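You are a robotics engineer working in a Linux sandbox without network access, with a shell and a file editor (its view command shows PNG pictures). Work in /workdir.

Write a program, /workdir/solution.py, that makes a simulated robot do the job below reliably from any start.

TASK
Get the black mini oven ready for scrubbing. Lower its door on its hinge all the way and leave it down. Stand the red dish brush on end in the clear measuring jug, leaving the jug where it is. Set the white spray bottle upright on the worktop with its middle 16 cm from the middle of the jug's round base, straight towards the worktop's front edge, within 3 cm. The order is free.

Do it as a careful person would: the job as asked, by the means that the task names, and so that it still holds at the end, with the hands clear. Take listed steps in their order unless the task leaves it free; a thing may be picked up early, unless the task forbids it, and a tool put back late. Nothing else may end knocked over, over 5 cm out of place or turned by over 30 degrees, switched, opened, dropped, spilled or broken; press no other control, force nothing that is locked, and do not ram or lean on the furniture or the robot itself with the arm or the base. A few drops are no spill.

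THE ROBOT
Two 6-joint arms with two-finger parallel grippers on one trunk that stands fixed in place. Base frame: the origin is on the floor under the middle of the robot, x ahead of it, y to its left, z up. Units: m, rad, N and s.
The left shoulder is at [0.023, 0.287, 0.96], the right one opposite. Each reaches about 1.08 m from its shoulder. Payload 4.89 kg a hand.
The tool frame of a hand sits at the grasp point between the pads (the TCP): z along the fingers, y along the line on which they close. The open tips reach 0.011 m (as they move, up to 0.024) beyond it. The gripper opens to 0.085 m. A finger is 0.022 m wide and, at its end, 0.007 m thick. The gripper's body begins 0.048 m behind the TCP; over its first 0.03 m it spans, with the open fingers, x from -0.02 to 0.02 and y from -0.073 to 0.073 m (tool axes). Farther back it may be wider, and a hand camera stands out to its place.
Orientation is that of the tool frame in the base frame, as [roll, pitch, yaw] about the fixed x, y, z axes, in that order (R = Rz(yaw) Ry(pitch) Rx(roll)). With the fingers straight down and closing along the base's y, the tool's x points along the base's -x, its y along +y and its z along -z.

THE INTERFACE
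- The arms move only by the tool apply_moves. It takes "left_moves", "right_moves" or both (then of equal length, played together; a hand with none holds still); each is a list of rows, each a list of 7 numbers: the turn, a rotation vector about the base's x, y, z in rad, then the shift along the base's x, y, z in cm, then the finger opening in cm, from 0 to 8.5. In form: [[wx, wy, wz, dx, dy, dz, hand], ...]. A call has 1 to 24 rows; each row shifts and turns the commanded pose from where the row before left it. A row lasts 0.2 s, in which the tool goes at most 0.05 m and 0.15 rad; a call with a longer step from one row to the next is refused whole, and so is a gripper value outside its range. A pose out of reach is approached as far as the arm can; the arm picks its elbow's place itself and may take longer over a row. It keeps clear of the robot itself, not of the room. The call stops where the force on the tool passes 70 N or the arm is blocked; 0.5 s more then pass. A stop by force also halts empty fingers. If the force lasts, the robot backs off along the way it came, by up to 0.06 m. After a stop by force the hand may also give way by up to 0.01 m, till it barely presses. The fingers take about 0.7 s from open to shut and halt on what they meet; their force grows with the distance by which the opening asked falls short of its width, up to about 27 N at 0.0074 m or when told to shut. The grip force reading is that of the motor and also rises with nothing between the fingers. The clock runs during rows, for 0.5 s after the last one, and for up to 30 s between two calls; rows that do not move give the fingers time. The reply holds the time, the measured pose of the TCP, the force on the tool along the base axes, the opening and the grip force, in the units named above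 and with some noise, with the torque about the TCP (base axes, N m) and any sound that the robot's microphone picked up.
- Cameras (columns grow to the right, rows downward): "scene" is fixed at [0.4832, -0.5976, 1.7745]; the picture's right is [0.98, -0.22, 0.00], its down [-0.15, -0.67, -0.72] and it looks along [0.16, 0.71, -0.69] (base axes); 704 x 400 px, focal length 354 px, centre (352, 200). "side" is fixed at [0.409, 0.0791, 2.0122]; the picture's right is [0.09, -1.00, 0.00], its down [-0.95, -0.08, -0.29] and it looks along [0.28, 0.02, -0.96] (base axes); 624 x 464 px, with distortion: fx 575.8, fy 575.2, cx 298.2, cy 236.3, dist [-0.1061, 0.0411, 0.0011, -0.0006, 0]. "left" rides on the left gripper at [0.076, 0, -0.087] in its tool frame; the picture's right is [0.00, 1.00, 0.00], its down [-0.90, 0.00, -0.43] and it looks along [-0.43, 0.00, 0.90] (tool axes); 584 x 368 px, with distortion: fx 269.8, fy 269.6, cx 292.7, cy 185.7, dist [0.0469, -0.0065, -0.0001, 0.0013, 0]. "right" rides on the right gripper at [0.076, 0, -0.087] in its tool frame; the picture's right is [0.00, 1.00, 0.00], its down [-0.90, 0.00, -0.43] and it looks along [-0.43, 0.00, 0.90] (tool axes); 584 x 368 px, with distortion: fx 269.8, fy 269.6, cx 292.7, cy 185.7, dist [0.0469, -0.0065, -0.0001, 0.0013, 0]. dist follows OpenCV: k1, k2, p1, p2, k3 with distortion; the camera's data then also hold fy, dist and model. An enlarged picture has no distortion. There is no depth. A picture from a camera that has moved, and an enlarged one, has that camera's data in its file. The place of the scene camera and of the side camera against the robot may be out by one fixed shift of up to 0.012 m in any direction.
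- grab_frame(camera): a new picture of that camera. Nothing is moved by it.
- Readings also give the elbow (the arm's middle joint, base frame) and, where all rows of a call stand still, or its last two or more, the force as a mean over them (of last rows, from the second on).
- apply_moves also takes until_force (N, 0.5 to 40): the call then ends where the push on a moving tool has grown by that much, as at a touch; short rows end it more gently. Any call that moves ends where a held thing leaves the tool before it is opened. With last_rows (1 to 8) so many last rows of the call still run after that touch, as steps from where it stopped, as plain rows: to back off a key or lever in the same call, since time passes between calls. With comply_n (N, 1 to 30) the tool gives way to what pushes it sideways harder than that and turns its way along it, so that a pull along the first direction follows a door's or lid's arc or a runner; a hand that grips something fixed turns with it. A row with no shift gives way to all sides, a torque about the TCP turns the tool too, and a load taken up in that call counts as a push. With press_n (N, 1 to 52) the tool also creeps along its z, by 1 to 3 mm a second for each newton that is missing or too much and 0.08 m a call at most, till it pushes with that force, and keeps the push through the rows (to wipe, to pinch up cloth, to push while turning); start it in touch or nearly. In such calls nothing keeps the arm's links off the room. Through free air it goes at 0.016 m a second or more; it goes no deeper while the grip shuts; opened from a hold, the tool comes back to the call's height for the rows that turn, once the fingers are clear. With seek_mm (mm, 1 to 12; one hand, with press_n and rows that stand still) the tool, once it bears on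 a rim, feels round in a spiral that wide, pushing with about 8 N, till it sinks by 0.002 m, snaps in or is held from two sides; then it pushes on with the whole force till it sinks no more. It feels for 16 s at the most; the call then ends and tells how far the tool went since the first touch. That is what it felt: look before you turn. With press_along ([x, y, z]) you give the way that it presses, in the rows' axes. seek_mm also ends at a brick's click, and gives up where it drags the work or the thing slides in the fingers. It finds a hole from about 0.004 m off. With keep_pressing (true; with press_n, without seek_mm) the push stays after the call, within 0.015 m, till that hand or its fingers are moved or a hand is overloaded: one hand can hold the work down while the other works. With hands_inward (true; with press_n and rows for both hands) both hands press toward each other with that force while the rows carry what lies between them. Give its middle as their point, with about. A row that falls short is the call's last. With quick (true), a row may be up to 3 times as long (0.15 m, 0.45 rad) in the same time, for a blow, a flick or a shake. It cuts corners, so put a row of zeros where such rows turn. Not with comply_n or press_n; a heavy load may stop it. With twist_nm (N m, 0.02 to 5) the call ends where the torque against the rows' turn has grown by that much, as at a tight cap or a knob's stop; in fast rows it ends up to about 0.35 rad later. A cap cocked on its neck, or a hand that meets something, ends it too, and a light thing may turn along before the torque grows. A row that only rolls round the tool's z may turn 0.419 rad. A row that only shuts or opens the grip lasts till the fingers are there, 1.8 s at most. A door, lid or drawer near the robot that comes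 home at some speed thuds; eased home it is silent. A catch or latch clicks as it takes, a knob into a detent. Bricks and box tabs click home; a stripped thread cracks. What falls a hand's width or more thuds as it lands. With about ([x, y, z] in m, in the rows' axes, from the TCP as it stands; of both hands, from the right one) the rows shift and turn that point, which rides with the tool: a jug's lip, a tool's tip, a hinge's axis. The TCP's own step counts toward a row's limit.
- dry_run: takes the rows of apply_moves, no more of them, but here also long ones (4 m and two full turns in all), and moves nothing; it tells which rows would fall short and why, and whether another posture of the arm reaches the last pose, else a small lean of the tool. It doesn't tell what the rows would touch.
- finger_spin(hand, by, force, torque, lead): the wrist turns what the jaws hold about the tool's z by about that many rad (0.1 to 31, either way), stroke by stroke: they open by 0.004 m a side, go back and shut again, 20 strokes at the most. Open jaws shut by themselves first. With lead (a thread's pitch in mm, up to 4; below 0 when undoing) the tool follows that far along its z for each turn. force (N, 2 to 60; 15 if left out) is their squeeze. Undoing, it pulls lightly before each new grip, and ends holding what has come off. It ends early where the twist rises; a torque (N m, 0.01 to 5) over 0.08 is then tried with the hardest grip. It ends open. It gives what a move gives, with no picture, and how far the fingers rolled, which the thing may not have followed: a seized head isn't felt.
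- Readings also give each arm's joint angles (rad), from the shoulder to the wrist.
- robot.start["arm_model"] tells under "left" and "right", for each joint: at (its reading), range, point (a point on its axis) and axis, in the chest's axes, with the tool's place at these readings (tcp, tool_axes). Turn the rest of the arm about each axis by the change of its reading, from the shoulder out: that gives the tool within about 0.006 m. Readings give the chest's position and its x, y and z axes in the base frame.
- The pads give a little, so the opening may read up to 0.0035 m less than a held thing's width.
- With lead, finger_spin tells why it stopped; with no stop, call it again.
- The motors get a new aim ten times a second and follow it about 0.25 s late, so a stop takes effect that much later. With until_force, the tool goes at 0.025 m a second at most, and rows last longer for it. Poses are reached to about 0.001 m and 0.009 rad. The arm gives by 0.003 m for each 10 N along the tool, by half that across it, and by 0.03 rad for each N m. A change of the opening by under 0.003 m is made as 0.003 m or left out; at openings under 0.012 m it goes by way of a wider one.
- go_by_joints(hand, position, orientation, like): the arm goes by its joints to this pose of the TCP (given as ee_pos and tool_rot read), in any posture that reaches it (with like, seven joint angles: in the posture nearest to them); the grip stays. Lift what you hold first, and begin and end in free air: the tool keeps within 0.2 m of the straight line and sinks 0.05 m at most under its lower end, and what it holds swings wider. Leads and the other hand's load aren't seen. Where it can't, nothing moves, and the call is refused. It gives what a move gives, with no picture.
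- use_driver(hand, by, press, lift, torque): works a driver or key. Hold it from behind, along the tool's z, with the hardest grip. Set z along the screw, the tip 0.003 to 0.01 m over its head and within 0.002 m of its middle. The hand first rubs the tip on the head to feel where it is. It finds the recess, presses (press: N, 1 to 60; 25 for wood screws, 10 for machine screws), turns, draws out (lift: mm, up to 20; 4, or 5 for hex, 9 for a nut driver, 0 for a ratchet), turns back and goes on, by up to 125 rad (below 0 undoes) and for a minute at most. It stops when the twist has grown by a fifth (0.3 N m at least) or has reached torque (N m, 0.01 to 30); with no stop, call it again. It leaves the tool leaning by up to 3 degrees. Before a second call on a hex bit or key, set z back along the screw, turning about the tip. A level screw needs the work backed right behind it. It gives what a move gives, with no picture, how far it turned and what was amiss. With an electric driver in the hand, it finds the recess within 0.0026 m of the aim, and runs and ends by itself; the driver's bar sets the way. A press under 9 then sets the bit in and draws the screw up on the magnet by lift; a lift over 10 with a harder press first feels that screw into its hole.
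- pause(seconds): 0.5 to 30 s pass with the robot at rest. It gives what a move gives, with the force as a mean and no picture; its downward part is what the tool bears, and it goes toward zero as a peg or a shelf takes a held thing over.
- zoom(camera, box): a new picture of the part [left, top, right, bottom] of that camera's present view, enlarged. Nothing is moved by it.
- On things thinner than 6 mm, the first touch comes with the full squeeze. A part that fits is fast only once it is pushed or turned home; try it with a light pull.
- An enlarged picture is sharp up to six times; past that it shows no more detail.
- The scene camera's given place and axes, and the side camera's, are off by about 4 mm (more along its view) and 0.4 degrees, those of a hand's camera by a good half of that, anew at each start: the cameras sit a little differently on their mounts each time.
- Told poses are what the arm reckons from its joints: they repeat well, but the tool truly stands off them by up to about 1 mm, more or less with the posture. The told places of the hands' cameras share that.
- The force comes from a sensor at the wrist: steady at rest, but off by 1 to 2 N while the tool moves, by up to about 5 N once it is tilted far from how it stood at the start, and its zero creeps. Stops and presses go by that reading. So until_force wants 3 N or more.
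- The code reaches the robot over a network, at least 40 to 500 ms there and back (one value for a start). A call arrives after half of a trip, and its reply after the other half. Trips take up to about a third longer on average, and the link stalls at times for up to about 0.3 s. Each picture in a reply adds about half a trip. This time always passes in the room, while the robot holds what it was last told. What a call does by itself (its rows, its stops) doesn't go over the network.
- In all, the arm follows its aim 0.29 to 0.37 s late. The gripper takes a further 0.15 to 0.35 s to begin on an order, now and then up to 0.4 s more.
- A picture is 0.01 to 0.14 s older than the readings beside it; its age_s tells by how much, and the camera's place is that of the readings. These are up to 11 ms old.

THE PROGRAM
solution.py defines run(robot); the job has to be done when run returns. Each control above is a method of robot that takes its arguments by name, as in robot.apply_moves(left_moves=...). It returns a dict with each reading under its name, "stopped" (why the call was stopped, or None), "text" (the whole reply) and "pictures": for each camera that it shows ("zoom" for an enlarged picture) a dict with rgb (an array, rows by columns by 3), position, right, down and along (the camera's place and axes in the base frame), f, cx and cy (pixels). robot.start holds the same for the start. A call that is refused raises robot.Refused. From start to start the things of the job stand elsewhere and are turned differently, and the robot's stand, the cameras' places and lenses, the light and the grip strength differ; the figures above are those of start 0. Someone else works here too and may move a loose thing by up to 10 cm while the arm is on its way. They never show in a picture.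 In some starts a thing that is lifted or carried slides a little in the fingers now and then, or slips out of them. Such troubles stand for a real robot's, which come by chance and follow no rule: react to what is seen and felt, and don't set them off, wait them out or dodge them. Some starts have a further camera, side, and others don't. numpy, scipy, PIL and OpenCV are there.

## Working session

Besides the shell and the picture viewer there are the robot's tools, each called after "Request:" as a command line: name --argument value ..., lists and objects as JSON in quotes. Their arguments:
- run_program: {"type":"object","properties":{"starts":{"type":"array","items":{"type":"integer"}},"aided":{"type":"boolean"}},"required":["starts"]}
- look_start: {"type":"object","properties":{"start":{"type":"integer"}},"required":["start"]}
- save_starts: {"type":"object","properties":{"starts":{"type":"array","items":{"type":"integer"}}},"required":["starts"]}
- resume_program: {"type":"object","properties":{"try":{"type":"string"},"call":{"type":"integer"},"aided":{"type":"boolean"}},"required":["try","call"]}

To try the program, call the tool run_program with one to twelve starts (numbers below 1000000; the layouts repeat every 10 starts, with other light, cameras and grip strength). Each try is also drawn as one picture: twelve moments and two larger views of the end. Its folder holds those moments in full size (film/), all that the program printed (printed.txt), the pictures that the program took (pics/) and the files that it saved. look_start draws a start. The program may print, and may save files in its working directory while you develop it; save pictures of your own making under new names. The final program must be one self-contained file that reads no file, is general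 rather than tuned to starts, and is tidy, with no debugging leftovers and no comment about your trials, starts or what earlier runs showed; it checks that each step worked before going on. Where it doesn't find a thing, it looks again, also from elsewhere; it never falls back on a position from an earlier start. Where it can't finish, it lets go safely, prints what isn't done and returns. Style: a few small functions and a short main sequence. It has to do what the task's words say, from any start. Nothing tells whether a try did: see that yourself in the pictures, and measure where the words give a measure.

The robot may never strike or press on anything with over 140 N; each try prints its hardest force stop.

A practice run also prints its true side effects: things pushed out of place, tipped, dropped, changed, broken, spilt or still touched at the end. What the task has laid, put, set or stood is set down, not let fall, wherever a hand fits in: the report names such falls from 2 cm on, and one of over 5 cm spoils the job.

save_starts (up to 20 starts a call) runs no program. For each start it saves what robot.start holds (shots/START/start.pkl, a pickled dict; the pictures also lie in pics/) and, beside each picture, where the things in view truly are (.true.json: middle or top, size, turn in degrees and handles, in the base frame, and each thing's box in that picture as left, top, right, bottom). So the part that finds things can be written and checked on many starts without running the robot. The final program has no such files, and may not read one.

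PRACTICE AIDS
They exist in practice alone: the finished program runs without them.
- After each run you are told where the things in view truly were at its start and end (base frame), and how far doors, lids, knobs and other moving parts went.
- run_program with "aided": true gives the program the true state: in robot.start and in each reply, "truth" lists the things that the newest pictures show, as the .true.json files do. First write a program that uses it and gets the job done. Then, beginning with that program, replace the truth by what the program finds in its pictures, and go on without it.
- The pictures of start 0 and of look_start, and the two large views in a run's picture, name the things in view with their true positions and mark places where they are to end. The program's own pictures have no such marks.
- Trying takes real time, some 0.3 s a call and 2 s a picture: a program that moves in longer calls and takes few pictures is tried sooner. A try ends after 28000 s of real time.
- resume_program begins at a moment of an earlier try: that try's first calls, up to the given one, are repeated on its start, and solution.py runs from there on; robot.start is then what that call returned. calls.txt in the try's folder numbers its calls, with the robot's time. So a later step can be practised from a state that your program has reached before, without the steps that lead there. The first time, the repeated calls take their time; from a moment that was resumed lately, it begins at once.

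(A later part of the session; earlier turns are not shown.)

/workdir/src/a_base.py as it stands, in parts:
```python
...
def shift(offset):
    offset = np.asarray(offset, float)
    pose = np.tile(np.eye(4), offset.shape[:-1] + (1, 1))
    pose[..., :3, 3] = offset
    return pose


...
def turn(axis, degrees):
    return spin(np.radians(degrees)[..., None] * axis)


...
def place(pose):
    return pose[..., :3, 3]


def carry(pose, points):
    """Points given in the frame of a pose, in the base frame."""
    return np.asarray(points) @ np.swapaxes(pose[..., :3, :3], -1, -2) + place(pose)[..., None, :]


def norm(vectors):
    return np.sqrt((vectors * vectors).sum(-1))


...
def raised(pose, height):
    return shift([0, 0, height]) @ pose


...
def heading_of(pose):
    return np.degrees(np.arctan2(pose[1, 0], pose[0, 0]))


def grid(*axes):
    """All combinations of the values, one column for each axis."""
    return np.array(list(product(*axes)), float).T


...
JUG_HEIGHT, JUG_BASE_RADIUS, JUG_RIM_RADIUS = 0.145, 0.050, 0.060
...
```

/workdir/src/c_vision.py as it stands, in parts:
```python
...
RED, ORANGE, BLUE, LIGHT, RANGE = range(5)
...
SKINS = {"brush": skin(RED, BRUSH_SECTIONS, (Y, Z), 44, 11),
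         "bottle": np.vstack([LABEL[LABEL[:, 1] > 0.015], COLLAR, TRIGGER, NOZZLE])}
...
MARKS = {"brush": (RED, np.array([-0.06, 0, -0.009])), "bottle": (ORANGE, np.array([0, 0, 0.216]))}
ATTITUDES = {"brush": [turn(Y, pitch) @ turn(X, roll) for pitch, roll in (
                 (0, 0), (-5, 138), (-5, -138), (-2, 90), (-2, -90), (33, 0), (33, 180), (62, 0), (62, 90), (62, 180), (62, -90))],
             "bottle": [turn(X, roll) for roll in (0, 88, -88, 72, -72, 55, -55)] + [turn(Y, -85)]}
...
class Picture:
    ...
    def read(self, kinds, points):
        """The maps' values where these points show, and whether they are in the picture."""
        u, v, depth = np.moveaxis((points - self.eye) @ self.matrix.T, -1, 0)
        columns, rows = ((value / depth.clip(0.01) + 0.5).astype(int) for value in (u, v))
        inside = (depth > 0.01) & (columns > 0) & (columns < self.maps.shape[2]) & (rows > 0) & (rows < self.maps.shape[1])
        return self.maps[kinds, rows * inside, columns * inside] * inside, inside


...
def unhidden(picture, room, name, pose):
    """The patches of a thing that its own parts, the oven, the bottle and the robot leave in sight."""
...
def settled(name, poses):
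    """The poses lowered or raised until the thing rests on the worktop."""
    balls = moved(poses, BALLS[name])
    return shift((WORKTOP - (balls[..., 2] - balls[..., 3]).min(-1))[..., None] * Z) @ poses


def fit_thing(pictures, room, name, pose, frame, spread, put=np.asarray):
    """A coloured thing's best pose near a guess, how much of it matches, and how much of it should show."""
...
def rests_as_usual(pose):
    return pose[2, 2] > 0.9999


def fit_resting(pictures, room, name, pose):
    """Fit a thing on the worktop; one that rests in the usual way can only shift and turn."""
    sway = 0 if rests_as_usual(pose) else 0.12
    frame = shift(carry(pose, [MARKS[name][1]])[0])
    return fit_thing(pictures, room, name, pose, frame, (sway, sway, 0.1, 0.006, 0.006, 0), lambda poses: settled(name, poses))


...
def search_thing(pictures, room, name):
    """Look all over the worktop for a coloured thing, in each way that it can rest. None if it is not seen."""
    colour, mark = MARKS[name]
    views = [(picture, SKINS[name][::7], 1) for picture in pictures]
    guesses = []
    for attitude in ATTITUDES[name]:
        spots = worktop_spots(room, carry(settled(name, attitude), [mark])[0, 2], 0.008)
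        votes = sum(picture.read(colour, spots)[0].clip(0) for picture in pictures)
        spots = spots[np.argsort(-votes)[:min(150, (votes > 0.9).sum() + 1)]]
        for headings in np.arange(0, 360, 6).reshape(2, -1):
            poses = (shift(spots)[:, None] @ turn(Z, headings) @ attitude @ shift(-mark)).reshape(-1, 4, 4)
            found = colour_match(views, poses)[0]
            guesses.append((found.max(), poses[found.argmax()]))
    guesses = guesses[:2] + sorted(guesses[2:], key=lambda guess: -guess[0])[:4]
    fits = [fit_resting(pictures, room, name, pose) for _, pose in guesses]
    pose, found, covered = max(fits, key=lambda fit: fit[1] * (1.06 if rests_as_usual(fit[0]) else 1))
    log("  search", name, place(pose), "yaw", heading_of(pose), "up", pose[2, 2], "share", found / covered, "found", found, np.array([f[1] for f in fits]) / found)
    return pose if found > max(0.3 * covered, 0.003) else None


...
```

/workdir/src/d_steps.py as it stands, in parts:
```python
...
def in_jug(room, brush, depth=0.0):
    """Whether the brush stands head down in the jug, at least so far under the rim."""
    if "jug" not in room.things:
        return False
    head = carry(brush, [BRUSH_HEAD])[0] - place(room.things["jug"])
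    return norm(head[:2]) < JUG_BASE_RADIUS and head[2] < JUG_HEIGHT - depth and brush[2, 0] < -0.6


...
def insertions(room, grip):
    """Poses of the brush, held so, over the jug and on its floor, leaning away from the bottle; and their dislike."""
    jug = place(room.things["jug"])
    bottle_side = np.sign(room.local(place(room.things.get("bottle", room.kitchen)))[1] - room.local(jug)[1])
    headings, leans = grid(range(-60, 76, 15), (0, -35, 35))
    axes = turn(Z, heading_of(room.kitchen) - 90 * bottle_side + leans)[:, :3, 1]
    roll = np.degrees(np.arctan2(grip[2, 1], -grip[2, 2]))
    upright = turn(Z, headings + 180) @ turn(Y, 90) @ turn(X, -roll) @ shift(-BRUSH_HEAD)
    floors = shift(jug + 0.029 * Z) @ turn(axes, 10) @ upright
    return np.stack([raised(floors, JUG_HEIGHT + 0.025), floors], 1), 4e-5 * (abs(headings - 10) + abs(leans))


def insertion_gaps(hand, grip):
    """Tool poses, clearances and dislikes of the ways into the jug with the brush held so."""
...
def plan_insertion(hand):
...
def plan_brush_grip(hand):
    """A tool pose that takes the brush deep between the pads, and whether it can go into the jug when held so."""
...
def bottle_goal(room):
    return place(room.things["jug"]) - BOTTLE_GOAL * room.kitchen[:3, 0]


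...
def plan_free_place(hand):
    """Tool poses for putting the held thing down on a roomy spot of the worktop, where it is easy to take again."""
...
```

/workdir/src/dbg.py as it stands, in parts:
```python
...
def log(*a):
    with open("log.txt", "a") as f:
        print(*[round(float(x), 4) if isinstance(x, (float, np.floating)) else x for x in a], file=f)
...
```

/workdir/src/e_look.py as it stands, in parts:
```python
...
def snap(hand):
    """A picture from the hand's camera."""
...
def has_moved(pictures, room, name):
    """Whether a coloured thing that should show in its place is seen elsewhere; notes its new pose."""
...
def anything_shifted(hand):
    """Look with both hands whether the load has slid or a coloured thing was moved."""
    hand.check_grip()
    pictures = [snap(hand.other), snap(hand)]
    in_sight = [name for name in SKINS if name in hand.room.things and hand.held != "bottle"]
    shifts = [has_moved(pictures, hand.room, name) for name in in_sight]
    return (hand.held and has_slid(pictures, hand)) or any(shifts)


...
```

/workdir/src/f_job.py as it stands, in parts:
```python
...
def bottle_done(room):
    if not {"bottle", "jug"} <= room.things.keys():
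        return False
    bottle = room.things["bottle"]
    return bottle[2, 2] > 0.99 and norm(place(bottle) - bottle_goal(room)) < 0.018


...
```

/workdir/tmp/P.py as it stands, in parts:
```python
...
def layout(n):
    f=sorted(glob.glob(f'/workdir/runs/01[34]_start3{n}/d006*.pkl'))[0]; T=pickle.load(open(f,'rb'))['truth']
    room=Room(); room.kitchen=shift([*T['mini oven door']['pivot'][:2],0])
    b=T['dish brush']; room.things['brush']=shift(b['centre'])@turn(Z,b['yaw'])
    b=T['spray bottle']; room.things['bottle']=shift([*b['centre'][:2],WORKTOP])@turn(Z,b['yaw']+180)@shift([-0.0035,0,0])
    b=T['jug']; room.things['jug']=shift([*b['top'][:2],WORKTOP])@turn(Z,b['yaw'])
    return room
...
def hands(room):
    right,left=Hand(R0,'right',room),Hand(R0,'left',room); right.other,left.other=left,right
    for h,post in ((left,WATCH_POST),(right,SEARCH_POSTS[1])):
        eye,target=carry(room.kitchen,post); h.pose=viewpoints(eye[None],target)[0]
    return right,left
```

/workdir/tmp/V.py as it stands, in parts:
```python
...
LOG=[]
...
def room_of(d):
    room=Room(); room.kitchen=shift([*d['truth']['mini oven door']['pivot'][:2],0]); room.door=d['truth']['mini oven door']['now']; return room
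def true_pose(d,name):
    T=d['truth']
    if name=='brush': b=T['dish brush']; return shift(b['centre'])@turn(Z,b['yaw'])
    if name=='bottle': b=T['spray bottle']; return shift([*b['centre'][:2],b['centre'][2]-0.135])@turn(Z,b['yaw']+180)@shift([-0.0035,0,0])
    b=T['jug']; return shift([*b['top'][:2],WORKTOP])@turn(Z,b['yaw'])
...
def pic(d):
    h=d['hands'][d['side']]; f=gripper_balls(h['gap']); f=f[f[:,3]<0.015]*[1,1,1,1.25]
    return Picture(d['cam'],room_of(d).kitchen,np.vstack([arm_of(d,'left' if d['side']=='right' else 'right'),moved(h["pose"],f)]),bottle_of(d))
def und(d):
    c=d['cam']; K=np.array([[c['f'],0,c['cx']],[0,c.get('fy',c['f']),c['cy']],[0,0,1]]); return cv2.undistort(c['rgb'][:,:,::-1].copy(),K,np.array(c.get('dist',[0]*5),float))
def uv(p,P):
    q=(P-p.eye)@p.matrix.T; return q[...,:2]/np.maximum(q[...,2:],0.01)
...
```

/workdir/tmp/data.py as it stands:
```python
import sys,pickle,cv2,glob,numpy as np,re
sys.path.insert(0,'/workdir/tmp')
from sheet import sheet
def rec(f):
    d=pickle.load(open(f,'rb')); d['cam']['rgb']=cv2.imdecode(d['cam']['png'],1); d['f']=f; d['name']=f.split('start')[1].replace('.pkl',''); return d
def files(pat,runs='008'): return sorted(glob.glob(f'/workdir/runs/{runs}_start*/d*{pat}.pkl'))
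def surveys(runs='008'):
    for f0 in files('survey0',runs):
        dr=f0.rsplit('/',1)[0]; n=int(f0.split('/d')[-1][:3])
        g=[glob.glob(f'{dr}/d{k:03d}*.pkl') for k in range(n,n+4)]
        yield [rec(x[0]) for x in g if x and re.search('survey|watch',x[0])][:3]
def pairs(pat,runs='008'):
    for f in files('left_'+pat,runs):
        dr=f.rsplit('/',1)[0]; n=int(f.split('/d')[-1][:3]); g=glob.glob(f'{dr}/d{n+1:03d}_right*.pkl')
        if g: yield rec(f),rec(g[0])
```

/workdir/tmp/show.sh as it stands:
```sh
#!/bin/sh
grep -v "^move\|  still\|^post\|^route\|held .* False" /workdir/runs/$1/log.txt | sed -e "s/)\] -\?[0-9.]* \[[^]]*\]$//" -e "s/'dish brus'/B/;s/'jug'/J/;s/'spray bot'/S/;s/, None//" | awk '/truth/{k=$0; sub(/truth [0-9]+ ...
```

```bash
cd /workdir && cat > tmp/az.py <<'EOF'
import re,glob,sys,numpy as np
for f in sorted(glob.glob(f'/workdir/runs/{sys.argv[1]}_start*/log.txt')):
    ins=g=None; armed=False; last=None
    for l in open(f):
        if l.startswith('brush grip'): g=l.split()[3:7]
        if l.startswith('insertion'): ins=l.split()[1:]
        if l.startswith('set down'): ins=None
        if l.startswith('floor') and ins: armed=l.split('[')[1].strip('] \n').split()[2]
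        if 'truth' in l:
            m=eval(l[l.index('['):l.index(')] ')+2]); B,J=m[0],m[1]
            if armed:
                d=np.subtract(B[1],J[1]); p=int(ins[0])
                print(f.split('/')[3][:11],g,'head',-60+15*(p//3),'lean',(0,-35,35)[p%3],'gap',ins[1],'floor',armed,'| before',last[2:], np.round(np.subtract(last[1],J[1])[:2],3),'-> az',round(np.degrees(np.arctan2(d[1],d[0]))),'r',round(np.hypot(*d[:2]),3),B[1][2],B[2:]); armed=False; ins=None
            last=B
EOF
python3 tmp/az.py '0[12][790]' | grep -v "^01[0]"
```

```text
017_start43 ['-0.047', '10.0', '-12.0', '0.0'] head -30 lean 0 gap 0.0166 floor 0.003 | before (88.0, 84) [ 0.001 -0.023] -> az -129 r 0.04 1.028 (21.0, 107)
017_start50 ['-0.047', '10.0', '0.0', '0.0'] head 15 lean -35 gap 0.0142 floor -0.001 | before (58.0, 98) [-0.009 -0.02 ] -> az -153 r 0.04 1.028 (24.0, 111)
017_start51 ['-0.047', '10.0', '0.0', '0.0'] head 15 lean 35 gap 0.0142 floor -0. | before (125.0, 87) [ 0.012 -0.017] -> az -101 r 0.041 1.029 (56.0, 105)
017_start52 ['-0.047', '10.0', '0.0', '0.0'] head 15 lean -35 gap 0.0142 floor -0.005 | before (51.0, 98) [-0.008 -0.015] -> az -131 r 0.037 1.027 (62.0, 112)
017_start57 ['-0.047', '10.0', '0.0', '0.0'] head 0 lean 0 gap 0.0145 floor -0.013 | before (90.0, 91) [-0.017  0.   ] -> az 180 r 0.03 1.023 (-16.0, 108)
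017_start59 ['-0.047', '10.0', '0.0', '0.0'] head 15 lean -35 gap 0.0149 floor -0.004 | before (53.0, 97) [-0.013 -0.015] -> az -137 r 0.04 1.028 (47.0, 110)
019_start59 ['-0.047', '10.0', '0.0', '0.0'] head 15 lean 35 gap 0.0154 floor -0.001 | before (128.0, 86) [ 0.008 -0.015] -> az -104 r 0.04 1.029 (63.0, 108)
020_start57 ['-0.047', '10.0', '0.0', '0.0'] head 15 lean 35 gap 0.0145 floor -0.003 | before (102.0, 91) [ 0.015 -0.012] -> az -96 r 0.037 1.025 (51.0, 107)
020_start63 ['-0.047', '10.0', '-12.0', '0.0'] head 0 lean -35 gap 0.0159 floor -0.003 | before (55.0, 94) [-0.012 -0.017] -> az -143 r 0.03 1.022 (33.0, 114)
020_start63 ['-0.08', '40.0', '-180.0', '0.0'] head 15 lean -35 gap 0.0286 floor -0.001 | before (41.0, 100) [ 0.    -0.018] -> az -133 r 0.038 1.027 (32.0, 110)
020_start64 ['-0.047', '10.0', '0.0', '0.0'] head -30 lean 0 gap 0.0144 floor -0.002 | before (101.0, 83) [ 0.006 -0.025] -> az 54 r 0.031 1.023 (-146.0, 106)
020_start65 ['-0.047', '10.0', '0.0', '0.0'] head 15 lean 35 gap 0.0149 floor -0.005 | before (124.0, 87) [ 0.011 -0.014] -> az -108 r 0.039 1.026 (43.0, 112)
020_start66 ['-0.047', '10.0', '12.0', '0.0'] head -30 lean 0 gap 0.0155 floor 0. | before (89.0, 87) [ 0.    -0.019] -> az -133 r 0.038 1.026 (30.0, 112)
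020_start68 ['-0.047', '10.0', '0.0', '0.0'] head 15 lean 35 gap 0.0143 floor -0.002 | before (107.0, 90) [ 0.018 -0.015] -> az -126 r 0.031 1.023 (31.0, 104)
```

```bash
cd /workdir/tmp && cat > j4.py <<'EOF'
from V import *
def grp(dr,n): return [rec(glob.glob(f'/workdir/runs/{dr}/d{k:03d}*.pkl')[0]) for k in range(n-2,n+1)]
tiles=[]
for dr,n in (('020_start63',37),('020_start63',91),('019_start59',50)):
    ds=grp(dr,n); room=room_of(ds[-1]); room.things=dict(ds[-1]['things']); P=[pic(x) for x in ds]; LOG.clear(); b=search_thing(P,room,'brush'); print(LOG, ds[-1]['truth']['dish brush'])
    if b is None: b=ds[-1]['things']['brush']
    row=[]
    for d,p in zip(ds,P):
        im=und(d); c=uv(p,place(b)).astype(int); s=2
        ev=np.uint8(np.stack([p.maps[RED]*127+128]*3,-1))
        out=[]
        for k,x in enumerate((im,ev)):
            x=cv2.copyMakeBorder(x,100,100,100,100,cv2.BORDER_CONSTANT)
            crop=cv2.resize(x[c[1]+100-55:c[1]+100+55,c[0]+100-35:c[0]+100+35],None,fx=3,fy=3,interpolation=cv2.INTER_CUBIC)
            if k:
                pa=unhidden(p,room,'brush',b); Q=carry(b,pa[:,:3]); w=((p.eye-Q)*(pa[:,3:6]@b[:3,:3].T)).sum(-1)
                for u,v in uv(p,Q[w>0]): cv2.circle(crop,(int((u-c[0]+35.5)*3),int((v-c[1]+55.5)*3)),0,(0,0,255),-1)
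            out.append(crop[::-1,::-1])
        row+=out
    tiles.append(np.hstack(row))
cv2.imwrite('injug.png',np.vstack(tiles))
EOF
python3 j4.py
```

```text
['  search brush [ 0.899 -0.346  1.021] yaw 42.268 up -0.27 share 0.411 found 0.005 [-0.908 -0.91   0.881  0.686  1.     0.661]'] {'name': 'dish brush', 'centre': [0.907, -0.346, 1.022], 'size': [0.25, 0.05, 0.039], 'yaw': 33.0, 'tilt': 114, 'foot_top_z': [0.899, 1.146], 'handles': [[0.881, -0.358, 1.081]]}
['  search brush [ 0.894 -0.347  1.023] yaw 25.078 up -0.406 share 0.424 found 0.004 [-1.5   -1.449  1.     0.763 -0.606 -0.586]'] {'name': 'dish brush', 'centre': [0.901, -0.35, 1.027], 'size': [0.25, 0.05, 0.039], 'yaw': 32.0, 'tilt': 110, 'foot_top_z': [0.901, 1.153], 'handles': [[0.882, -0.357, 1.089]]}
['  search brush [ 0.956 -0.355  1.026] yaw 34.61 up -0.326 share 0.401 found 0.005 [-0.995 -0.719  1.     0.88   0.366  0.094]'] {'name': 'dish brush', 'centre': [0.958, -0.352, 1.029], 'size': [0.25, 0.05, 0.039], 'yaw': 63.0, 'tilt': 108, 'foot_top_z': [0.902, 1.156], 'handles': [[0.948, -0.365, 1.092]]}
```

View /workdir/tmp/injug.png

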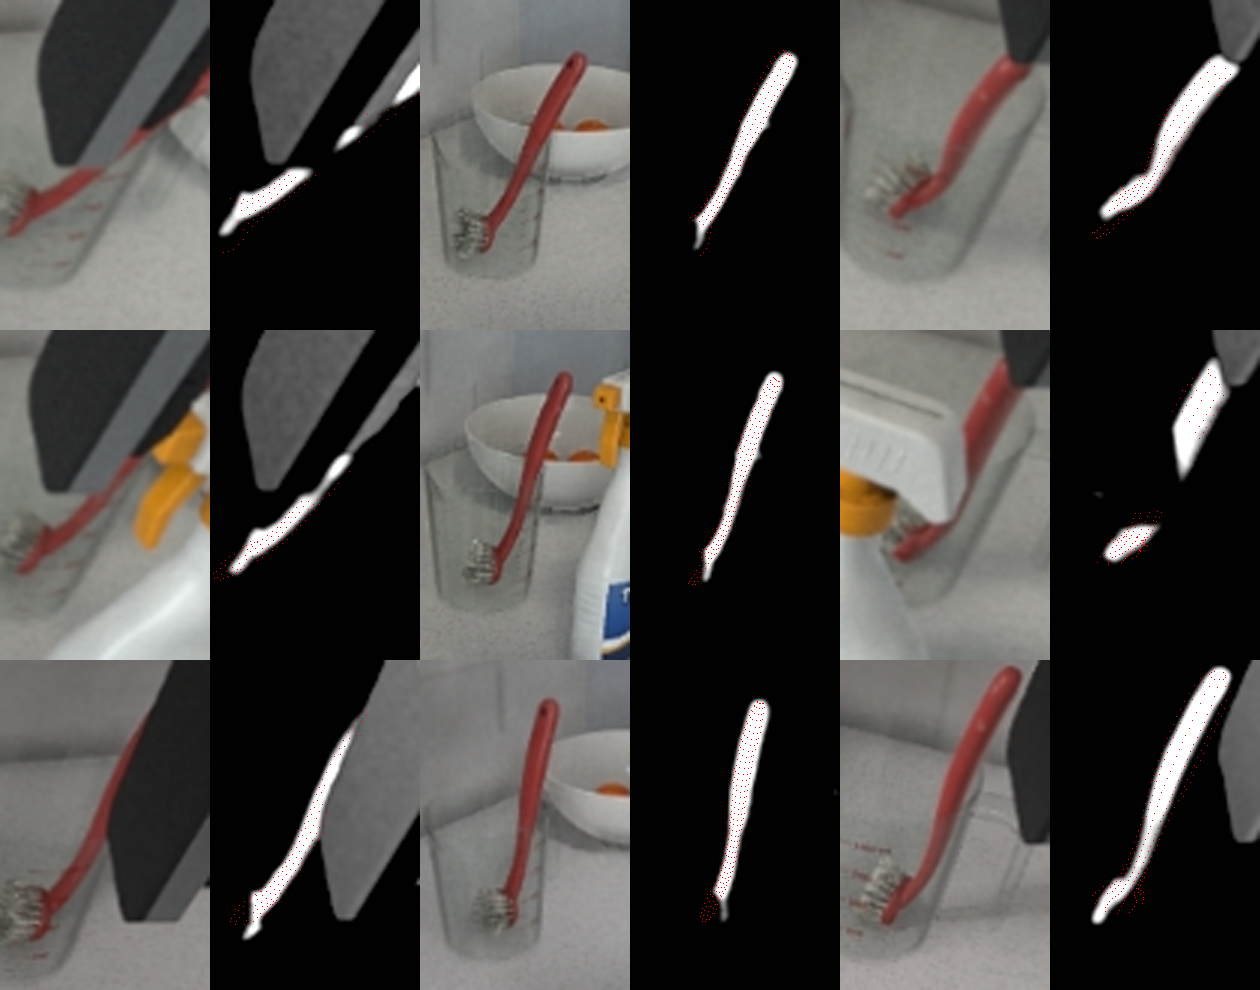

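```bash
cd /workdir && python3 - <<'EOF'
def sub(f, a, b, n=1):
    s=open(f).read(); assert s.count(a)>=1, (f,a); open(f,'w').write(s.replace(a,b) if n==0 else s.replace(a,b,n))
D='src/d_steps.py'
sub(D,'''    headings, leans = grid(range(-60, 76, 15), (0, -35, 35))
    axes = turn(Z, heading_of(room.kitchen) - 90 * bottle_side + leans)[:, :3, 1]
''','''    headings, leans = grid(range(-60, 76, 15), (90, 125, 55))
    axes = turn(Z, heading_of(room.kitchen) - bottle_side * leans)[:, :3, 1]
''')
sub(D,'''    return np.stack([raised(floors, JUG_HEIGHT + 0.025), floors], 1), 4e-5 * (abs(headings - 10) + abs(leans))
''','''    dislike = 6e-5 * abs(headings - 25 * bottle_side) + 7e-5 * (leans - 55)
    return np.stack([raised(floors, JUG_HEIGHT + 0.025), floors], 1), dislike
''')
E='src/e_look.py'
sub(E,'''    in_sight = [name for name in SKINS if name in hand.room.things and hand.held != "bottle"]
    shifts = [has_moved(pictures, hand.room, name) for name in in_sight]
''','''    loose = [name for name in SKINS if name in room.things and not in_jug(room, room.things[name])]
    shifts = [has_moved(pictures, room, name) for name in loose if hand.held != "bottle"]
''')
sub(E,'''    pictures = [snap(hand.other), snap(hand)]
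    loose''','''    room, pictures = hand.room, [snap(hand.other), snap(hand)]
    loose''')
sub('src/f_job.py','bottle_goal(room)) < 0.018','bottle_goal(room)) < 0.015')
EOF
cat tmp/i2.py; cat > tmp/j5.py <<'EOF'
from V import *
import sys,time
def groups(runs,tag):
    for dr in sorted(glob.glob(f'/workdir/runs/{runs}_start*')):
        fs=sorted(glob.glob(dr+'/d*.pkl')); g=[]
        for f in fs+['']:
            if f.endswith(tag+'.pkl'): g.append(f)
            elif g: yield g; g=[]
C=[]
for runs in ('016','017','019','020'):
  for g in groups(runs,'survey'):
    if len(g)<3 or ('017_start59' in g[0] and int(g[0].split('/d')[-1][:3])>80): continue
    ds=[rec(f) for f in g[:3]]; T=ds[-1]['truth']['dish brush']
    if T['centre'][2]>0.95 and ds[-1]['truth']['mini oven door']['now']<10: C.append(ds)
C=C[int(sys.argv[2])::2]
exec(open(sys.argv[1]).read())
for ds in C:
    d=ds[-1]; T=d['truth']['dish brush']; room=room_of(d); room.kitchen=d['kitchen']; room.things={'bottle':true_pose(d,'bottle'),'jug':true_pose(d,'jug')}
    P=[pic(x) for x in ds]; LOG.clear(); t=time.time(); b=search_thing(P,room,'brush')
    sh=LOG[0].split('share')[1].split('[')[0]
    e=(-1,-1) if b is None else (norm(place(b)-T['centre']),norm(carry(b,[[-0.065,0,-0.009]])[0]-T['handles'][0]))
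    print(d['name'][:7],sh,'err %.3f %.3f'%e,'t %.1f'%(time.time()-t))
EOF
cd tmp; echo > none.py; cat > alt1.py <<'EOF'
def fit_resting(pictures, room, name, pose):
    frame = shift(carry(pose, [MARKS[name][1]])[0] - place(pose)) @ pose
    spread = (0, 0, 0.1, 0.006, 0.006, 0) if rests_as_usual(pose) else (0.4, 0.12, 0.12, 0.006, 0.006, 0.006)
    return fit_thing(pictures, room, name, pose, frame, spread, lambda poses: settled(name, poses))
ATTITUDES["brush"]=[turn(Y, pitch) @ turn(X, roll) for pitch, roll in (
                 (0, 0), (-5, 138), (-5, -138), (-2, 90), (-2, -90), (33, 0), (33, 180), (66, 0), (66, 110), (70, 180), (66, -110))]
EOF
for v in none alt1; do (python3 j5.py $v.py 0 > a.txt & python3 j5.py $v.py 1 > b.txt; wait); cat a.txt b.txt > $v.txt; done; paste none.txt alt1.txt
```

```text
exec(open('/workdir/tmp/P.py').read())
for n in list(range(10))+list(range(100,125)):
    room=layout(n) if n<10 else random_layout(n); right,left=hands(room); LOG.clear(); t=time.time()
    try: plan_brush_grip(right)
    except Trouble as e: LOG.append(str(e))
    print(n,room.local(place(room.things['brush']))[:2],round(heading_of(room.things['brush'])),LOG,round(time.time()-t,1))
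40/d037  0.668 found 0.011  err 0.004 0.002 t 3.4	40/d037  0.642 found 0.01  err 0.005 0.002 t 3.1
43/d038  0.582 found 0.006  err 0.005 0.005 t 2.3	43/d038  0.554 found 0.006  err 0.003 0.004 t 2.1
45/d076  0.386 found 0.005  err 0.008 0.004 t 2.9	45/d076  0.635 found 0.007  err 0.005 0.003 t 2.8
48/d070  0.578 found 0.006  err 0.008 0.007 t 2.6	48/d070  0.597 found 0.006  err 0.006 0.004 t 2.5
43/d069  0.403 found 0.004  err 0.005 0.002 t 1.9	43/d069  0.408 found 0.004  err 0.005 0.001 t 1.8
50/d070  0.7 found 0.01  err 0.004 0.003 t 2.8	50/d070  0.694 found 0.01  err 0.004 0.003 t 2.7
51/d072  0.658 found 0.009  err 0.005 0.004 t 3.5	51/d072  0.659 found 0.009  err 0.005 0.004 t 2.8
52/d072  0.439 found 0.005  err 0.004 0.002 t 3.1	52/d072  0.553 found 0.007  err 0.004 0.002 t 2.6
57/d240  -0.101 found -0.0  err -1.000 -1.000 t 1.7	57/d240  -0.101 found -0.0  err -1.000 -1.000 t 2.0
59/d072  0.612 found 0.007  err 0.005 0.004 t 2.4	59/d072  0.618 found 0.007  err 0.005 0.004 t 2.6
59/d050  0.398 found 0.005  err 0.005 0.002 t 2.9	59/d050  0.607 found 0.008  err 0.007 0.006 t 3.0
57/d035  0.697 found 0.01  err 0.004 0.003 t 3.2	57/d035  0.674 found 0.01  err 0.004 0.003 t 3.0
63/d037  0.362 found 0.004  err 0.010 0.007 t 2.5	63/d037  0.413 found 0.005  err 0.005 0.002 t 2.4
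63/d091  0.29 found 0.003  err -1.000 -1.000 t 2.1	63/d091  0.419 found 0.004  err 0.007 0.007 t 2.0
64/d147  0.762 found 0.013  err 0.005 0.003 t 3.1	64/d147  0.792 found 0.014  err 0.005 0.004 t 3.3
65/d073  0.425 found 0.005  err 0.007 0.005 t 2.4	65/d073  0.523 found 0.005  err 0.006 0.004 t 2.4
66/d067  0.448 found 0.005  err 0.004 0.002 t 2.5	66/d067  0.505 found 0.006  err 0.004 0.001 t 2.6
68/d070  0.54 found 0.006  err 0.002 0.003 t 2.5	68/d070  0.573 found 0.006  err 0.004 0.005 t 2.5
40/d070  0.647 found 0.009  err 0.005 0.002 t 3.0	40/d070  0.635 found 0.009  err 0.005 0.002 t 2.9
45/d040  0.705 found 0.01  err 0.005 0.003 t 2.9	45/d040  0.691 found 0.009  err 0.005 0.003 t 2.8
48/d037  0.637 found 0.008  err 0.006 0.004 t 2.8	48/d037  0.651 found 0.008  err 0.006 0.004 t 2.9
43/d038  0.478 found 0.005  err 0.004 0.002 t 2.0	43/d038  0.506 found 0.006  err 0.005 0.003 t 2.1
50/d037  0.701 found 0.011  err 0.004 0.003 t 2.9	50/d037  0.703 found 0.011  err 0.004 0.003 t 2.9
51/d039  0.676 found 0.01  err 0.005 0.004 t 3.3	51/d039  0.673 found 0.01  err 0.006 0.004 t 3.1
52/d041  0.645 found 0.01  err 0.004 0.002 t 3.5	52/d041  0.65 found 0.01  err 0.004 0.002 t 2.8
57/d211  0.647 found 0.008  err 0.005 0.002 t 3.2	57/d211  0.661 found 0.009  err 0.004 0.003 t 3.2
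59/d039  0.667 found 0.009  err 0.005 0.004 t 2.9	59/d039  0.629 found 0.009  err 0.005 0.003 t 3.2
59/d041  0.373 found 0.005  err 0.004 0.002 t 2.7	59/d041  0.555 found 0.007  err 0.007 0.005 t 2.9
59/d080  0.297 found 0.004  err -1.000 -1.000 t 2.5	59/d080  0.423 found 0.005  err 0.006 0.006 t 2.4
57/d068  0.606 found 0.007  err 0.004 0.003 t 2.5	57/d068  0.574 found 0.007  err 0.004 0.003 t 2.5
63/d064  0.429 found 0.005  err 0.007 0.005 t 2.3	63/d064  0.476 found 0.005  err 0.007 0.005 t 2.2
64/d117  0.767 found 0.013  err 0.006 0.004 t 3.1	64/d117  0.805 found 0.015  err 0.006 0.004 t 2.9
65/d037  0.528 found 0.007  err 0.007 0.006 t 2.7	65/d037  0.563 found 0.007  err 0.006 0.004 t 2.6
66/d035  0.596 found 0.008  err 0.004 0.002 t 3.1	66/d035  0.596 found 0.008  err 0.003 0.001 t 3.0
68/d037  0.587 found 0.007  err 0.004 0.004 t 2.8	68/d037  0.588 found 0.007  err 0.004 0.004 t 2.7
```

```bash
cd /workdir && python3 - <<'EOF'
def sub(f, a, b, n=1):
    s=open(f).read(); assert s.count(a)>=1, (f,a); open(f,'w').write(s.replace(a,b) if n==0 else s.replace(a,b,n))
V='src/c_vision.py'
sub(V,'''    sway = 0 if rests_as_usual(pose) else 0.12
    frame = shift(carry(pose, [MARKS[name][1]])[0])
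    return fit_thing(pictures, room, name, pose, frame, (sway, sway, 0.1, 0.006, 0.006, 0), lambda poses: settled(name, poses))
''','''    sway = (0.4 if name == "brush" else 0.12, 0.12, 0.12, 0.006, 0.006, 0.006)
    spread = (0, 0, 0.1, 0.006, 0.006, 0) if rests_as_usual(pose) else sway
    return fit_thing(pictures, room, name, pose, pose @ shift(MARKS[name][1]), spread, lambda poses: settled(name, poses))
''')
sub(V,'(62, 0), (62, 90), (62, 180), (62, -90))]','(66, 0), (66, 110), (70, 180), (66, -110))]')
EOF
grep "search brush" runs/017_start57/log.txt | tail -9 | cut -c1-150; cd tmp; cat > j6.py <<'EOF'
from V import *
fs=[glob.glob(f'/workdir/runs/017_start57/d{k:03d}*.pkl')[0] for k in range(238,244)]
ims=[]
for f in fs:
    d=rec(f); ims.append(cv2.resize(und(d)[::-1,::-1],None,fx=0.72,fy=0.72))
cv2.imwrite('hid.png',np.vstack([np.hstack(ims[:3]),np.hstack(ims[3:])]))
EOF
python3 j6.py
```

```text
  search brush [ 0.919 -0.192  1.022] yaw -10.9553 up -0.1601 share 0.6468 found 0.0082 [-0.35  -0.349  1.     0.767  0.788  0.939]
  search brush [ 1.103 -0.386  0.982] yaw -37.6793 up -0.8553 share -0.1085 found -0.0005 [10.969  5.947  1.     2.357  3.544  1.04 ]
  search brush [ 1.094 -0.377  0.983] yaw -37.284 up -0.8309 share -0.0829 found -0.0003 [14.435  7.937  1.     3.319  4.979  1.609]
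  search brush [ 1.094 -0.377  0.983] yaw -37.284 up -0.8309 share -0.0829 found -0.0003 [14.435  7.937  1.     3.319  4.979  1.609]
  search brush [ 1.088 -0.369  0.985] yaw -36.682 up -0.8231 share -0.124 found -0.0005 [13.511 10.87   3.311  1.     4.083  2.368]
  search brush [ 1.12  -0.406  0.978] yaw -37.9714 up -0.8699 share -0.1796 found -0.0007 [6.347 3.54  1.    1.727 2.133 1.702]
  search brush [ 1.116 -0.4    0.979] yaw -38.2368 up -0.8711 share -0.1796 found -0.0008 [7.549 3.516 1.845 1.    2.188 1.659]
  search brush [ 1.116 -0.4    0.979] yaw -38.2368 up -0.8711 share -0.1796 found -0.0008 [7.134 3.516 1.845 1.    2.188 1.659]
  search brush [ 1.079 -0.358  0.988] yaw -35.7701 up -0.8097 share -0.0793 found -0.0003 [23.521 17.709  5.863  1.     7.124  4.624]
```

View /workdir/tmp/hid.png

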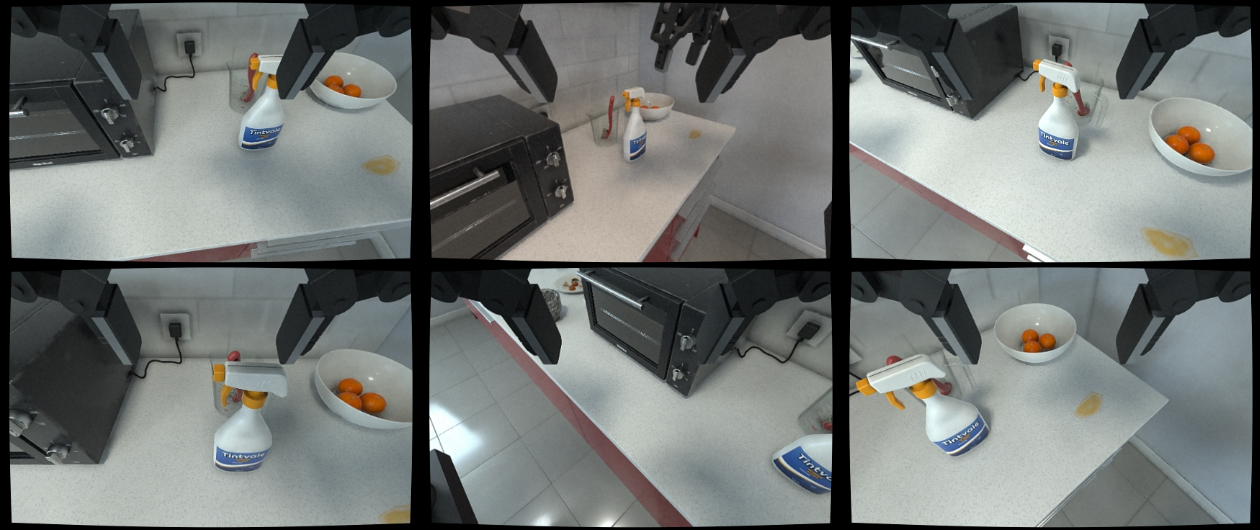

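```bash
cd /workdir && python3 - <<'EOF'
def sub(f, a, b, n=1):
    s=open(f).read(); assert s.count(a)>=1, (f,a); open(f,'w').write(s.replace(a,b) if n==0 else s.replace(a,b,n))
V='src/c_vision.py'
sub(V,'''    guesses = guesses[:2] + sorted(guesses[2:], key=lambda guess: -guess[0])[:4]
    fits = [fit_resting(pictures, room, name, pose) for _, pose in guesses]
''','''    guesses = [pose for _, pose in guesses[:2] + sorted(guesses[2:], key=lambda guess: -guess[0])[:4]]
    if name in room.things:
        guesses.append(settled(name, room.things[name]))
    fits = [fit_resting(pictures, room, name, pose) for pose in guesses]
''')
EOF
cd tmp; sed -i "s/room.things={'bottle':true_pose(d,'bottle'),'jug':true_pose(d,'jug')}/room.things={**d['things'],'bottle':true_pose(d,'bottle'),'jug':true_pose(d,'jug')}/" j5.py;  (python3 j5.py none.py 0 > a.txt & python3 j5.py none.py 1 > b.txt; wait); paste a.txt b.txt; python3 - <<'EOF'
exec(open('/workdir/tmp/P.py').read())
for n in range(10):
    room=layout(n); right,left=hands(room); LOG.clear()
    g,fit=plan_brush_grip(right); right.pose=raised(g,0.04); right.held='brush'; right.grip=np.linalg.inv(g)@room.things.pop('brush'); plan_insertion(right)
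    p=int(LOG[-1].split()[1]); t,gaps,_=insertion_gaps(right,right.grip); print(n,LOG[0][17:],'| head',-60+15*(p//3),'lean',(90,125,55)[p%3],round(gaps[p],4))
EOF
```

```text
40/d037  0.682 found 0.01  err 0.005 0.002 t 4.0	40/d070  0.615 found 0.009  err 0.006 0.003 t 3.7
43/d038  0.601 found 0.006  err 0.004 0.004 t 2.8	45/d040  0.693 found 0.01  err 0.005 0.003 t 3.7
45/d076  0.634 found 0.007  err 0.005 0.003 t 3.4	48/d037  0.652 found 0.008  err 0.006 0.005 t 3.6
48/d070  0.595 found 0.006  err 0.006 0.004 t 3.0	43/d038  0.502 found 0.005  err 0.005 0.003 t 2.6
43/d069  0.409 found 0.004  err 0.005 0.002 t 2.2	50/d037  0.702 found 0.011  err 0.004 0.003 t 3.6
50/d070  0.695 found 0.01  err 0.004 0.003 t 3.4	51/d039  0.672 found 0.01  err 0.005 0.004 t 3.6
51/d072  0.653 found 0.009  err 0.005 0.004 t 3.4	52/d041  0.647 found 0.01  err 0.004 0.003 t 3.5
52/d072  0.553 found 0.007  err 0.004 0.002 t 3.1	57/d211  0.663 found 0.009  err 0.004 0.003 t 3.6
57/d240  0.344 found 0.003  err -1.000 -1.000 t 2.2	59/d039  0.619 found 0.009  err 0.005 0.002 t 3.4
59/d072  0.606 found 0.008  err 0.004 0.004 t 2.9	59/d041  0.588 found 0.008  err 0.006 0.006 t 3.1
59/d050  0.616 found 0.008  err 0.006 0.005 t 3.0	59/d080  0.573 found 0.006  err 0.006 0.006 t 2.6
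57/d035  0.71 found 0.01  err 0.004 0.003 t 3.3	57/d068  0.612 found 0.007  err 0.004 0.004 t 2.6
63/d037  0.468 found 0.005  err 0.007 0.003 t 2.6	63/d064  0.472 found 0.005  err 0.007 0.005 t 2.7
63/d091  0.413 found 0.004  err 0.008 0.006 t 2.4	64/d117  0.798 found 0.015  err 0.006 0.005 t 3.8
64/d147  0.795 found 0.014  err 0.005 0.004 t 4.0	65/d037  0.591 found 0.007  err 0.006 0.005 t 3.5
65/d073  0.543 found 0.005  err 0.006 0.005 t 3.0	66/d035  0.648 found 0.009  err 0.004 0.002 t 4.0
66/d067  0.55 found 0.006  err 0.004 0.002 t 3.1	68/d037  0.585 found 0.007  err 0.004 0.004 t 3.6
68/d070  0.574 found 0.006  err 0.004 0.005 t 3.1	
0 -0.047 10.0 0.0 0.0 0.045 0.014 0.013 | head 15 lean 55 0.0145
1 -0.047 10.0 0.0 0.0 0.027 0.014 0.013 | head 15 lean 55 0.0145
2 -0.047 10.0 0.0 0.0 0.046 0.014 0.013 | head 15 lean 55 0.0145
3 -0.047 10.0 -12.0 0.0 0.033 0.015 0.017 | head 15 lean 55 0.0141Traceback (most recent call last):
  File "<stdin>", line 4, in <module>
  File "<string>", line 774, in plan_insertion
Trouble: there is no room to put the brush in the jug
```

```bash
cd /workdir/tmp; python3 - <<'EOF'
exec(open('/workdir/tmp/P.py').read())
for n in range(4,10):
    room=layout(n); right,left=hands(room); LOG.clear()
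    g,fit=plan_brush_grip(right); right.pose=raised(g,0.04); right.held='brush'; right.grip=np.linalg.inv(g)@room.things.pop('brush')
    if not fit:
        t=time.time(); plan_free_place(right); print(n,LOG,time.time()-t); continue
    plan_insertion(right)
    p=int(LOG[-1].split()[1]); t,gaps,_=insertion_gaps(right,right.grip); print(n,LOG[0][17:],'| head',-60+15*(p//3),'lean',(90,125,55)[p%3],round(gaps[p],4))
EOF
cd ..; tmp/show.sh 020_start64 | sed -n '1,/^bottle grip/p' | sed 's/, (S.*//' | cut -c1-130
```

```text
4 ['brush grip right 0.025 -8.0 0.0 0.0 0.034 0.0 0.0', 'set down [0.587 0.12  0.93 ] 120.0 0.028'] 0.3634672164916992
5 -0.047 10.0 0.0 0.0 0.03 0.014 0.013 | head 15 lean 55 0.0145
6 -0.047 10.0 12.0 0.0 0.04 0.015 0.017 | head 15 lean 55 0.0142
7 -0.047 10.0 0.0 0.0 0.045 0.014 0.013 | head 15 lean 55 0.0145
8 -0.047 10.0 0.0 0.0 0.045 0.014 0.013 | head 15 lean 55 0.0145
9 -0.047 10.0 0.0 0.0 0.05 0.015 0.013 | head 15 lean 55 0.0145
  truth 2 [(B, [0.625, 0.151, 0.93], 147.0, 0), (J, [0.889, -0.156, 0.914], -90.0)
  search oven [0.729 0.32  0.   ] -0.284 0.5903
  search oven [0.728 0.32  0.   ] -0.126 0.7051
  search bottle [0.92  0.032 0.91 ] yaw 91.0399 up 1.0 share 0.8584 found 0.0223 [ 1.     0.342  0.54   0.071 -0.024 -0.043]
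  search brush [0.625 0.15  0.93 ] yaw 146.9297 up 1.0 share 0.891 found 0.0207 [1.    0.543 0.739 0.743 0.738 0.609]
  search jug [ 0.889 -0.158  0.91 ] -90.0 0.9027 1.2655
DUE ['stand_brush', 'place_bottle', 'lower_door']
brush grip right 0.025 -8.0 0.0 0.0 0.035 0.0 0.0
  near brush 0.9404 0.0312 [0.624 0.152 0.93 ] 146.9727 change 0.0017
  near brush 0.9449 0.0429 [0.624 0.152 0.93 ] 147.0437 change 0.0003
  truth 22 [(B, [0.624, 0.15, 0.969], 147.0, 1), (J, [0.889, -0.156, 0.914], -90.0)
  jug still [0.] []
set down [0.588 0.12  0.93 ] 119.874 0.0286
  truth 25 [(B, [0.612, 0.138, 0.968], 140.0, 3), (J, [0.889, -0.156, 0.914], -90.0)
  truth 27 [(B, [0.598, 0.124, 0.969], 123.0, 1), (J, [0.889, -0.156, 0.914], -90.0)
  truth 29 [(B, [0.589, 0.117, 0.955], 120.0, 15), (J, [0.889, -0.156, 0.914], -90.0)
  held brush True share 0.5919 0.8719 at [0.587 0.118 0.962] 13.3484
  jug still [0.] []
set down [0.588 0.12  0.93 ] 59.874 0.035
TROUBLE the brush slipped out
  truth 31 [(B, [0.632, 0.122, 0.93], 112.0, 0), (J, [0.889, -0.156, 0.914], -90.0)
  search bottle [0.921 0.032 0.91 ] yaw 91.5623 up 1.0 share 0.8669 found 0.0225 [ 1.     0.433  0.576 -0.032 -0.012 -0.033]
  search brush [0.632 0.12  0.93 ] yaw 111.7141 up 1.0 share 0.8905 found 0.0227 [1.    0.715 0.764 0.757 0.715 0.716]
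  search jug [ 0.889 -0.158  0.91 ] -93.0 0.9082 1.4529
DUE ['stand_brush', 'place_bottle', 'lower_door']
brush grip right -0.06 24.0 0.0 0.0 0.0295 0.015 0.0173
  near brush 0.9226 0.0259 [0.632 0.12  0.93 ] 111.7709 change 0.0002
  near brush 0.9289 0.0298 [0.633 0.119 0.93 ] 112.0951 change 0.002
  truth 49 [(B, [0.631, 0.121, 0.969], 112.0, 0), (J, [0.889, -0.156, 0.914], -90.0)
  jug still [0.111] []
insertion 15 0.0333
  truth 52 [(B, [0.636, 0.095, 0.964], 112.0, 1), (J, [0.889, -0.156, 0.914], -90.0)
  truth 54 [(B, [0.668, 0.04, 1.023], 123.0, 25), (J, [0.889, -0.156, 0.914], -90.0)
  truth 56 [(B, [0.711, -0.017, 1.082], 130.0, 48), (J, [0.889, -0.156, 0.914], -90.0)
TROUBLE the brush slipped out
  truth 57 [(B, [0.873, -0.024, 0.927], 151.0, 99), (J, [0.89, -0.157, 0.914], -91.0)
  search bottle [0.92  0.032 0.91 ] yaw 92.3787 up 1.0 share 0.8603 found 0.0224 [ 1.     0.349  0.555 -0.005 -0.005 -0.053]
  search brush [ 0.873 -0.024  0.927] yaw 150.6612 up -0.1086 share 0.6424 found 0.0088 [0.337 0.165 1.    0.612 0.941 0.659]
  search jug [ 0.891 -0.159  0.91 ] -93.0 0.8687 1.4728
DUE ['stand_brush', 'place_bottle', 'lower_door']
brush grip right 0.025 -25.0 0.0 0.0 0.008 0.0 0.0105
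  near brush 0.7576 0.0174 [ 0.872 -0.024  0.926] 150.5514 change 0.0092
  near brush 0.7983 0.0228 [ 0.873 -0.024  0.925] 150.6695 change 0.0018
  truth 75 [(B, [0.877, -0.02, 0.967], 162.0, 96), (J, [0.89, -0.157, 0.914], -91.0)
  held brush True share 0.2701 0.7362 at [ 0.869 -0.017  0.968] 91.7923
  jug still [0.444] []
set down [0.637 0.02  0.933] 149.874 0.046
  truth 78 [(B, [0.793, -0.015, 0.967], 167.0, 92), (J, [0.89, -0.157, 0.914], -91.0)
  truth 80 [(B, [0.711, -0.012, 0.966], 169.0, 88), (J, [0.89, -0.157, 0.914], -91.0)
  held brush True share 0.5735 0.7587 at [ 0.709 -0.011  0.968] 86.3335
  jug still [0.611] [0.573]
  jug still [0.611 1.   ] [0.573 0.901]
set down [0.637 0.02  0.933] 149.874 0.0508
  truth 84 [(B, [0.64, 0.017, 0.972], 150.0, 91), (J, [0.89, -0.157, 0.914], -91.0)
  jug still [0.611] [1.029]
set down [0.637 0.02  0.933] 149.874 0.0508
floor [ 0. -0.  0.]
  truth 86 [(B, [0.642, 0.016, 0.927], 150.0, 96), (J, [0.89, -0.157, 0.914], -91.0)
  search bottle [0.919 0.032 0.91 ] yaw 92.8405 up 1.0 share 0.8635 found 0.0225 [ 1.     0.448  0.552 -0.018 -0.013 -0.035]
  search brush [0.642 0.015 0.926] yaw 149.5279 up -0.1339 share 0.7963 found 0.0146 [0.445 0.237 1.    0.56  0.62  0.881]
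  search jug [ 0.89  -0.159  0.91 ] -90.0 0.904 1.4782
DUE ['stand_brush', 'place_bottle', 'lower_door']
brush grip right -0.047 10.0 0.0 0.0 0.0451 0.015 0.0126
  near brush 0.8237 0.0184 [0.641 0.016 0.928] 150.3218 change 0.0053
  near brush 0.8474 0.0213 [0.642 0.016 0.929] 150.1899 change 0.0026
  truth 102 [(B, [0.637, 0.008, 0.967], 159.0, 95), (J, [0.89, -0.157, 0.914], -91.0)
  held brush True share 0.2497 0.7367 at [0.634 0.01  0.975] 113.3115
  jug still [0.278] []
insertion 6 0.0144
  truth 105 [(B, [0.699, -0.036, 0.973], 142.0, 98), (J, [0.89, -0.157, 0.914], -91.0)
  truth 107 [(B, [0.737, -0.064, 1.044], 140.0, 93), (J, [0.89, -0.157, 0.914], -91.0)
  truth 109 [(B, [0.781, -0.096, 1.122], 136.0, 88), (J, [0.89, -0.157, 0.914], -91.0)
  truth 111 [(B, [0.827, -0.129, 1.207], 112.0, 83), (J, [0.89, -0.157, 0.914], -91.0)
  truth 113 [(B, [0.895, -0.182, 1.21], 101.0, 83), (J, [0.89, -0.157, 0.914], -91.0)
  jug still [1.] [0.844]
insertion 6 0.0144
floor [ 0.    -0.    -0.002]
  truth 115 [(B, [0.907, -0.132, 1.023], -146.0, 106), (J, [0.889, -0.157, 0.914], -91.0)
  search bottle [0.92  0.032 0.91 ] yaw 91.7384 up 1.0 share 0.86 found 0.0222 [ 1.     0.341  0.529 -0.022 -0.018 -0.029]
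  search brush [ 0.912 -0.134  1.026] yaw -148.7854 up -0.036 share 0.7667 found 0.0132 [-0.01  -0.242  0.839  0.956  1.     0.954
  search jug [ 0.889 -0.159  0.91 ] -90.0 0.9181 1.5593
DUE ['place_bottle', 'lower_door']
bottle grip 315.0 25.0 0.0 0.027 0.0031
```

```bash
cd /workdir; grep -l "bottle slipped\|held bottle True" runs/*/log.txt | while read f; do echo $f $(grep -c "bottle slipped" $f) $(grep -c "held bottle True" $f); done; ls runs | wc -l; f=$(grep -l "bottle slipped" runs/*/log.txt | head -1); grep -B14 -A6 "bottle slipped" $f | cut -c1-220
```

```text
runs/015_start45/log.txt 0 3
runs/016_start45/log.txt 0 1
runs/017_start59/log.txt 0 1
runs/019_start59/log.txt 0 1
runs/020_start64/log.txt 0 1
runs/020_start65/log.txt 0 2
runs/020_start68/log.txt 0 1
50
```

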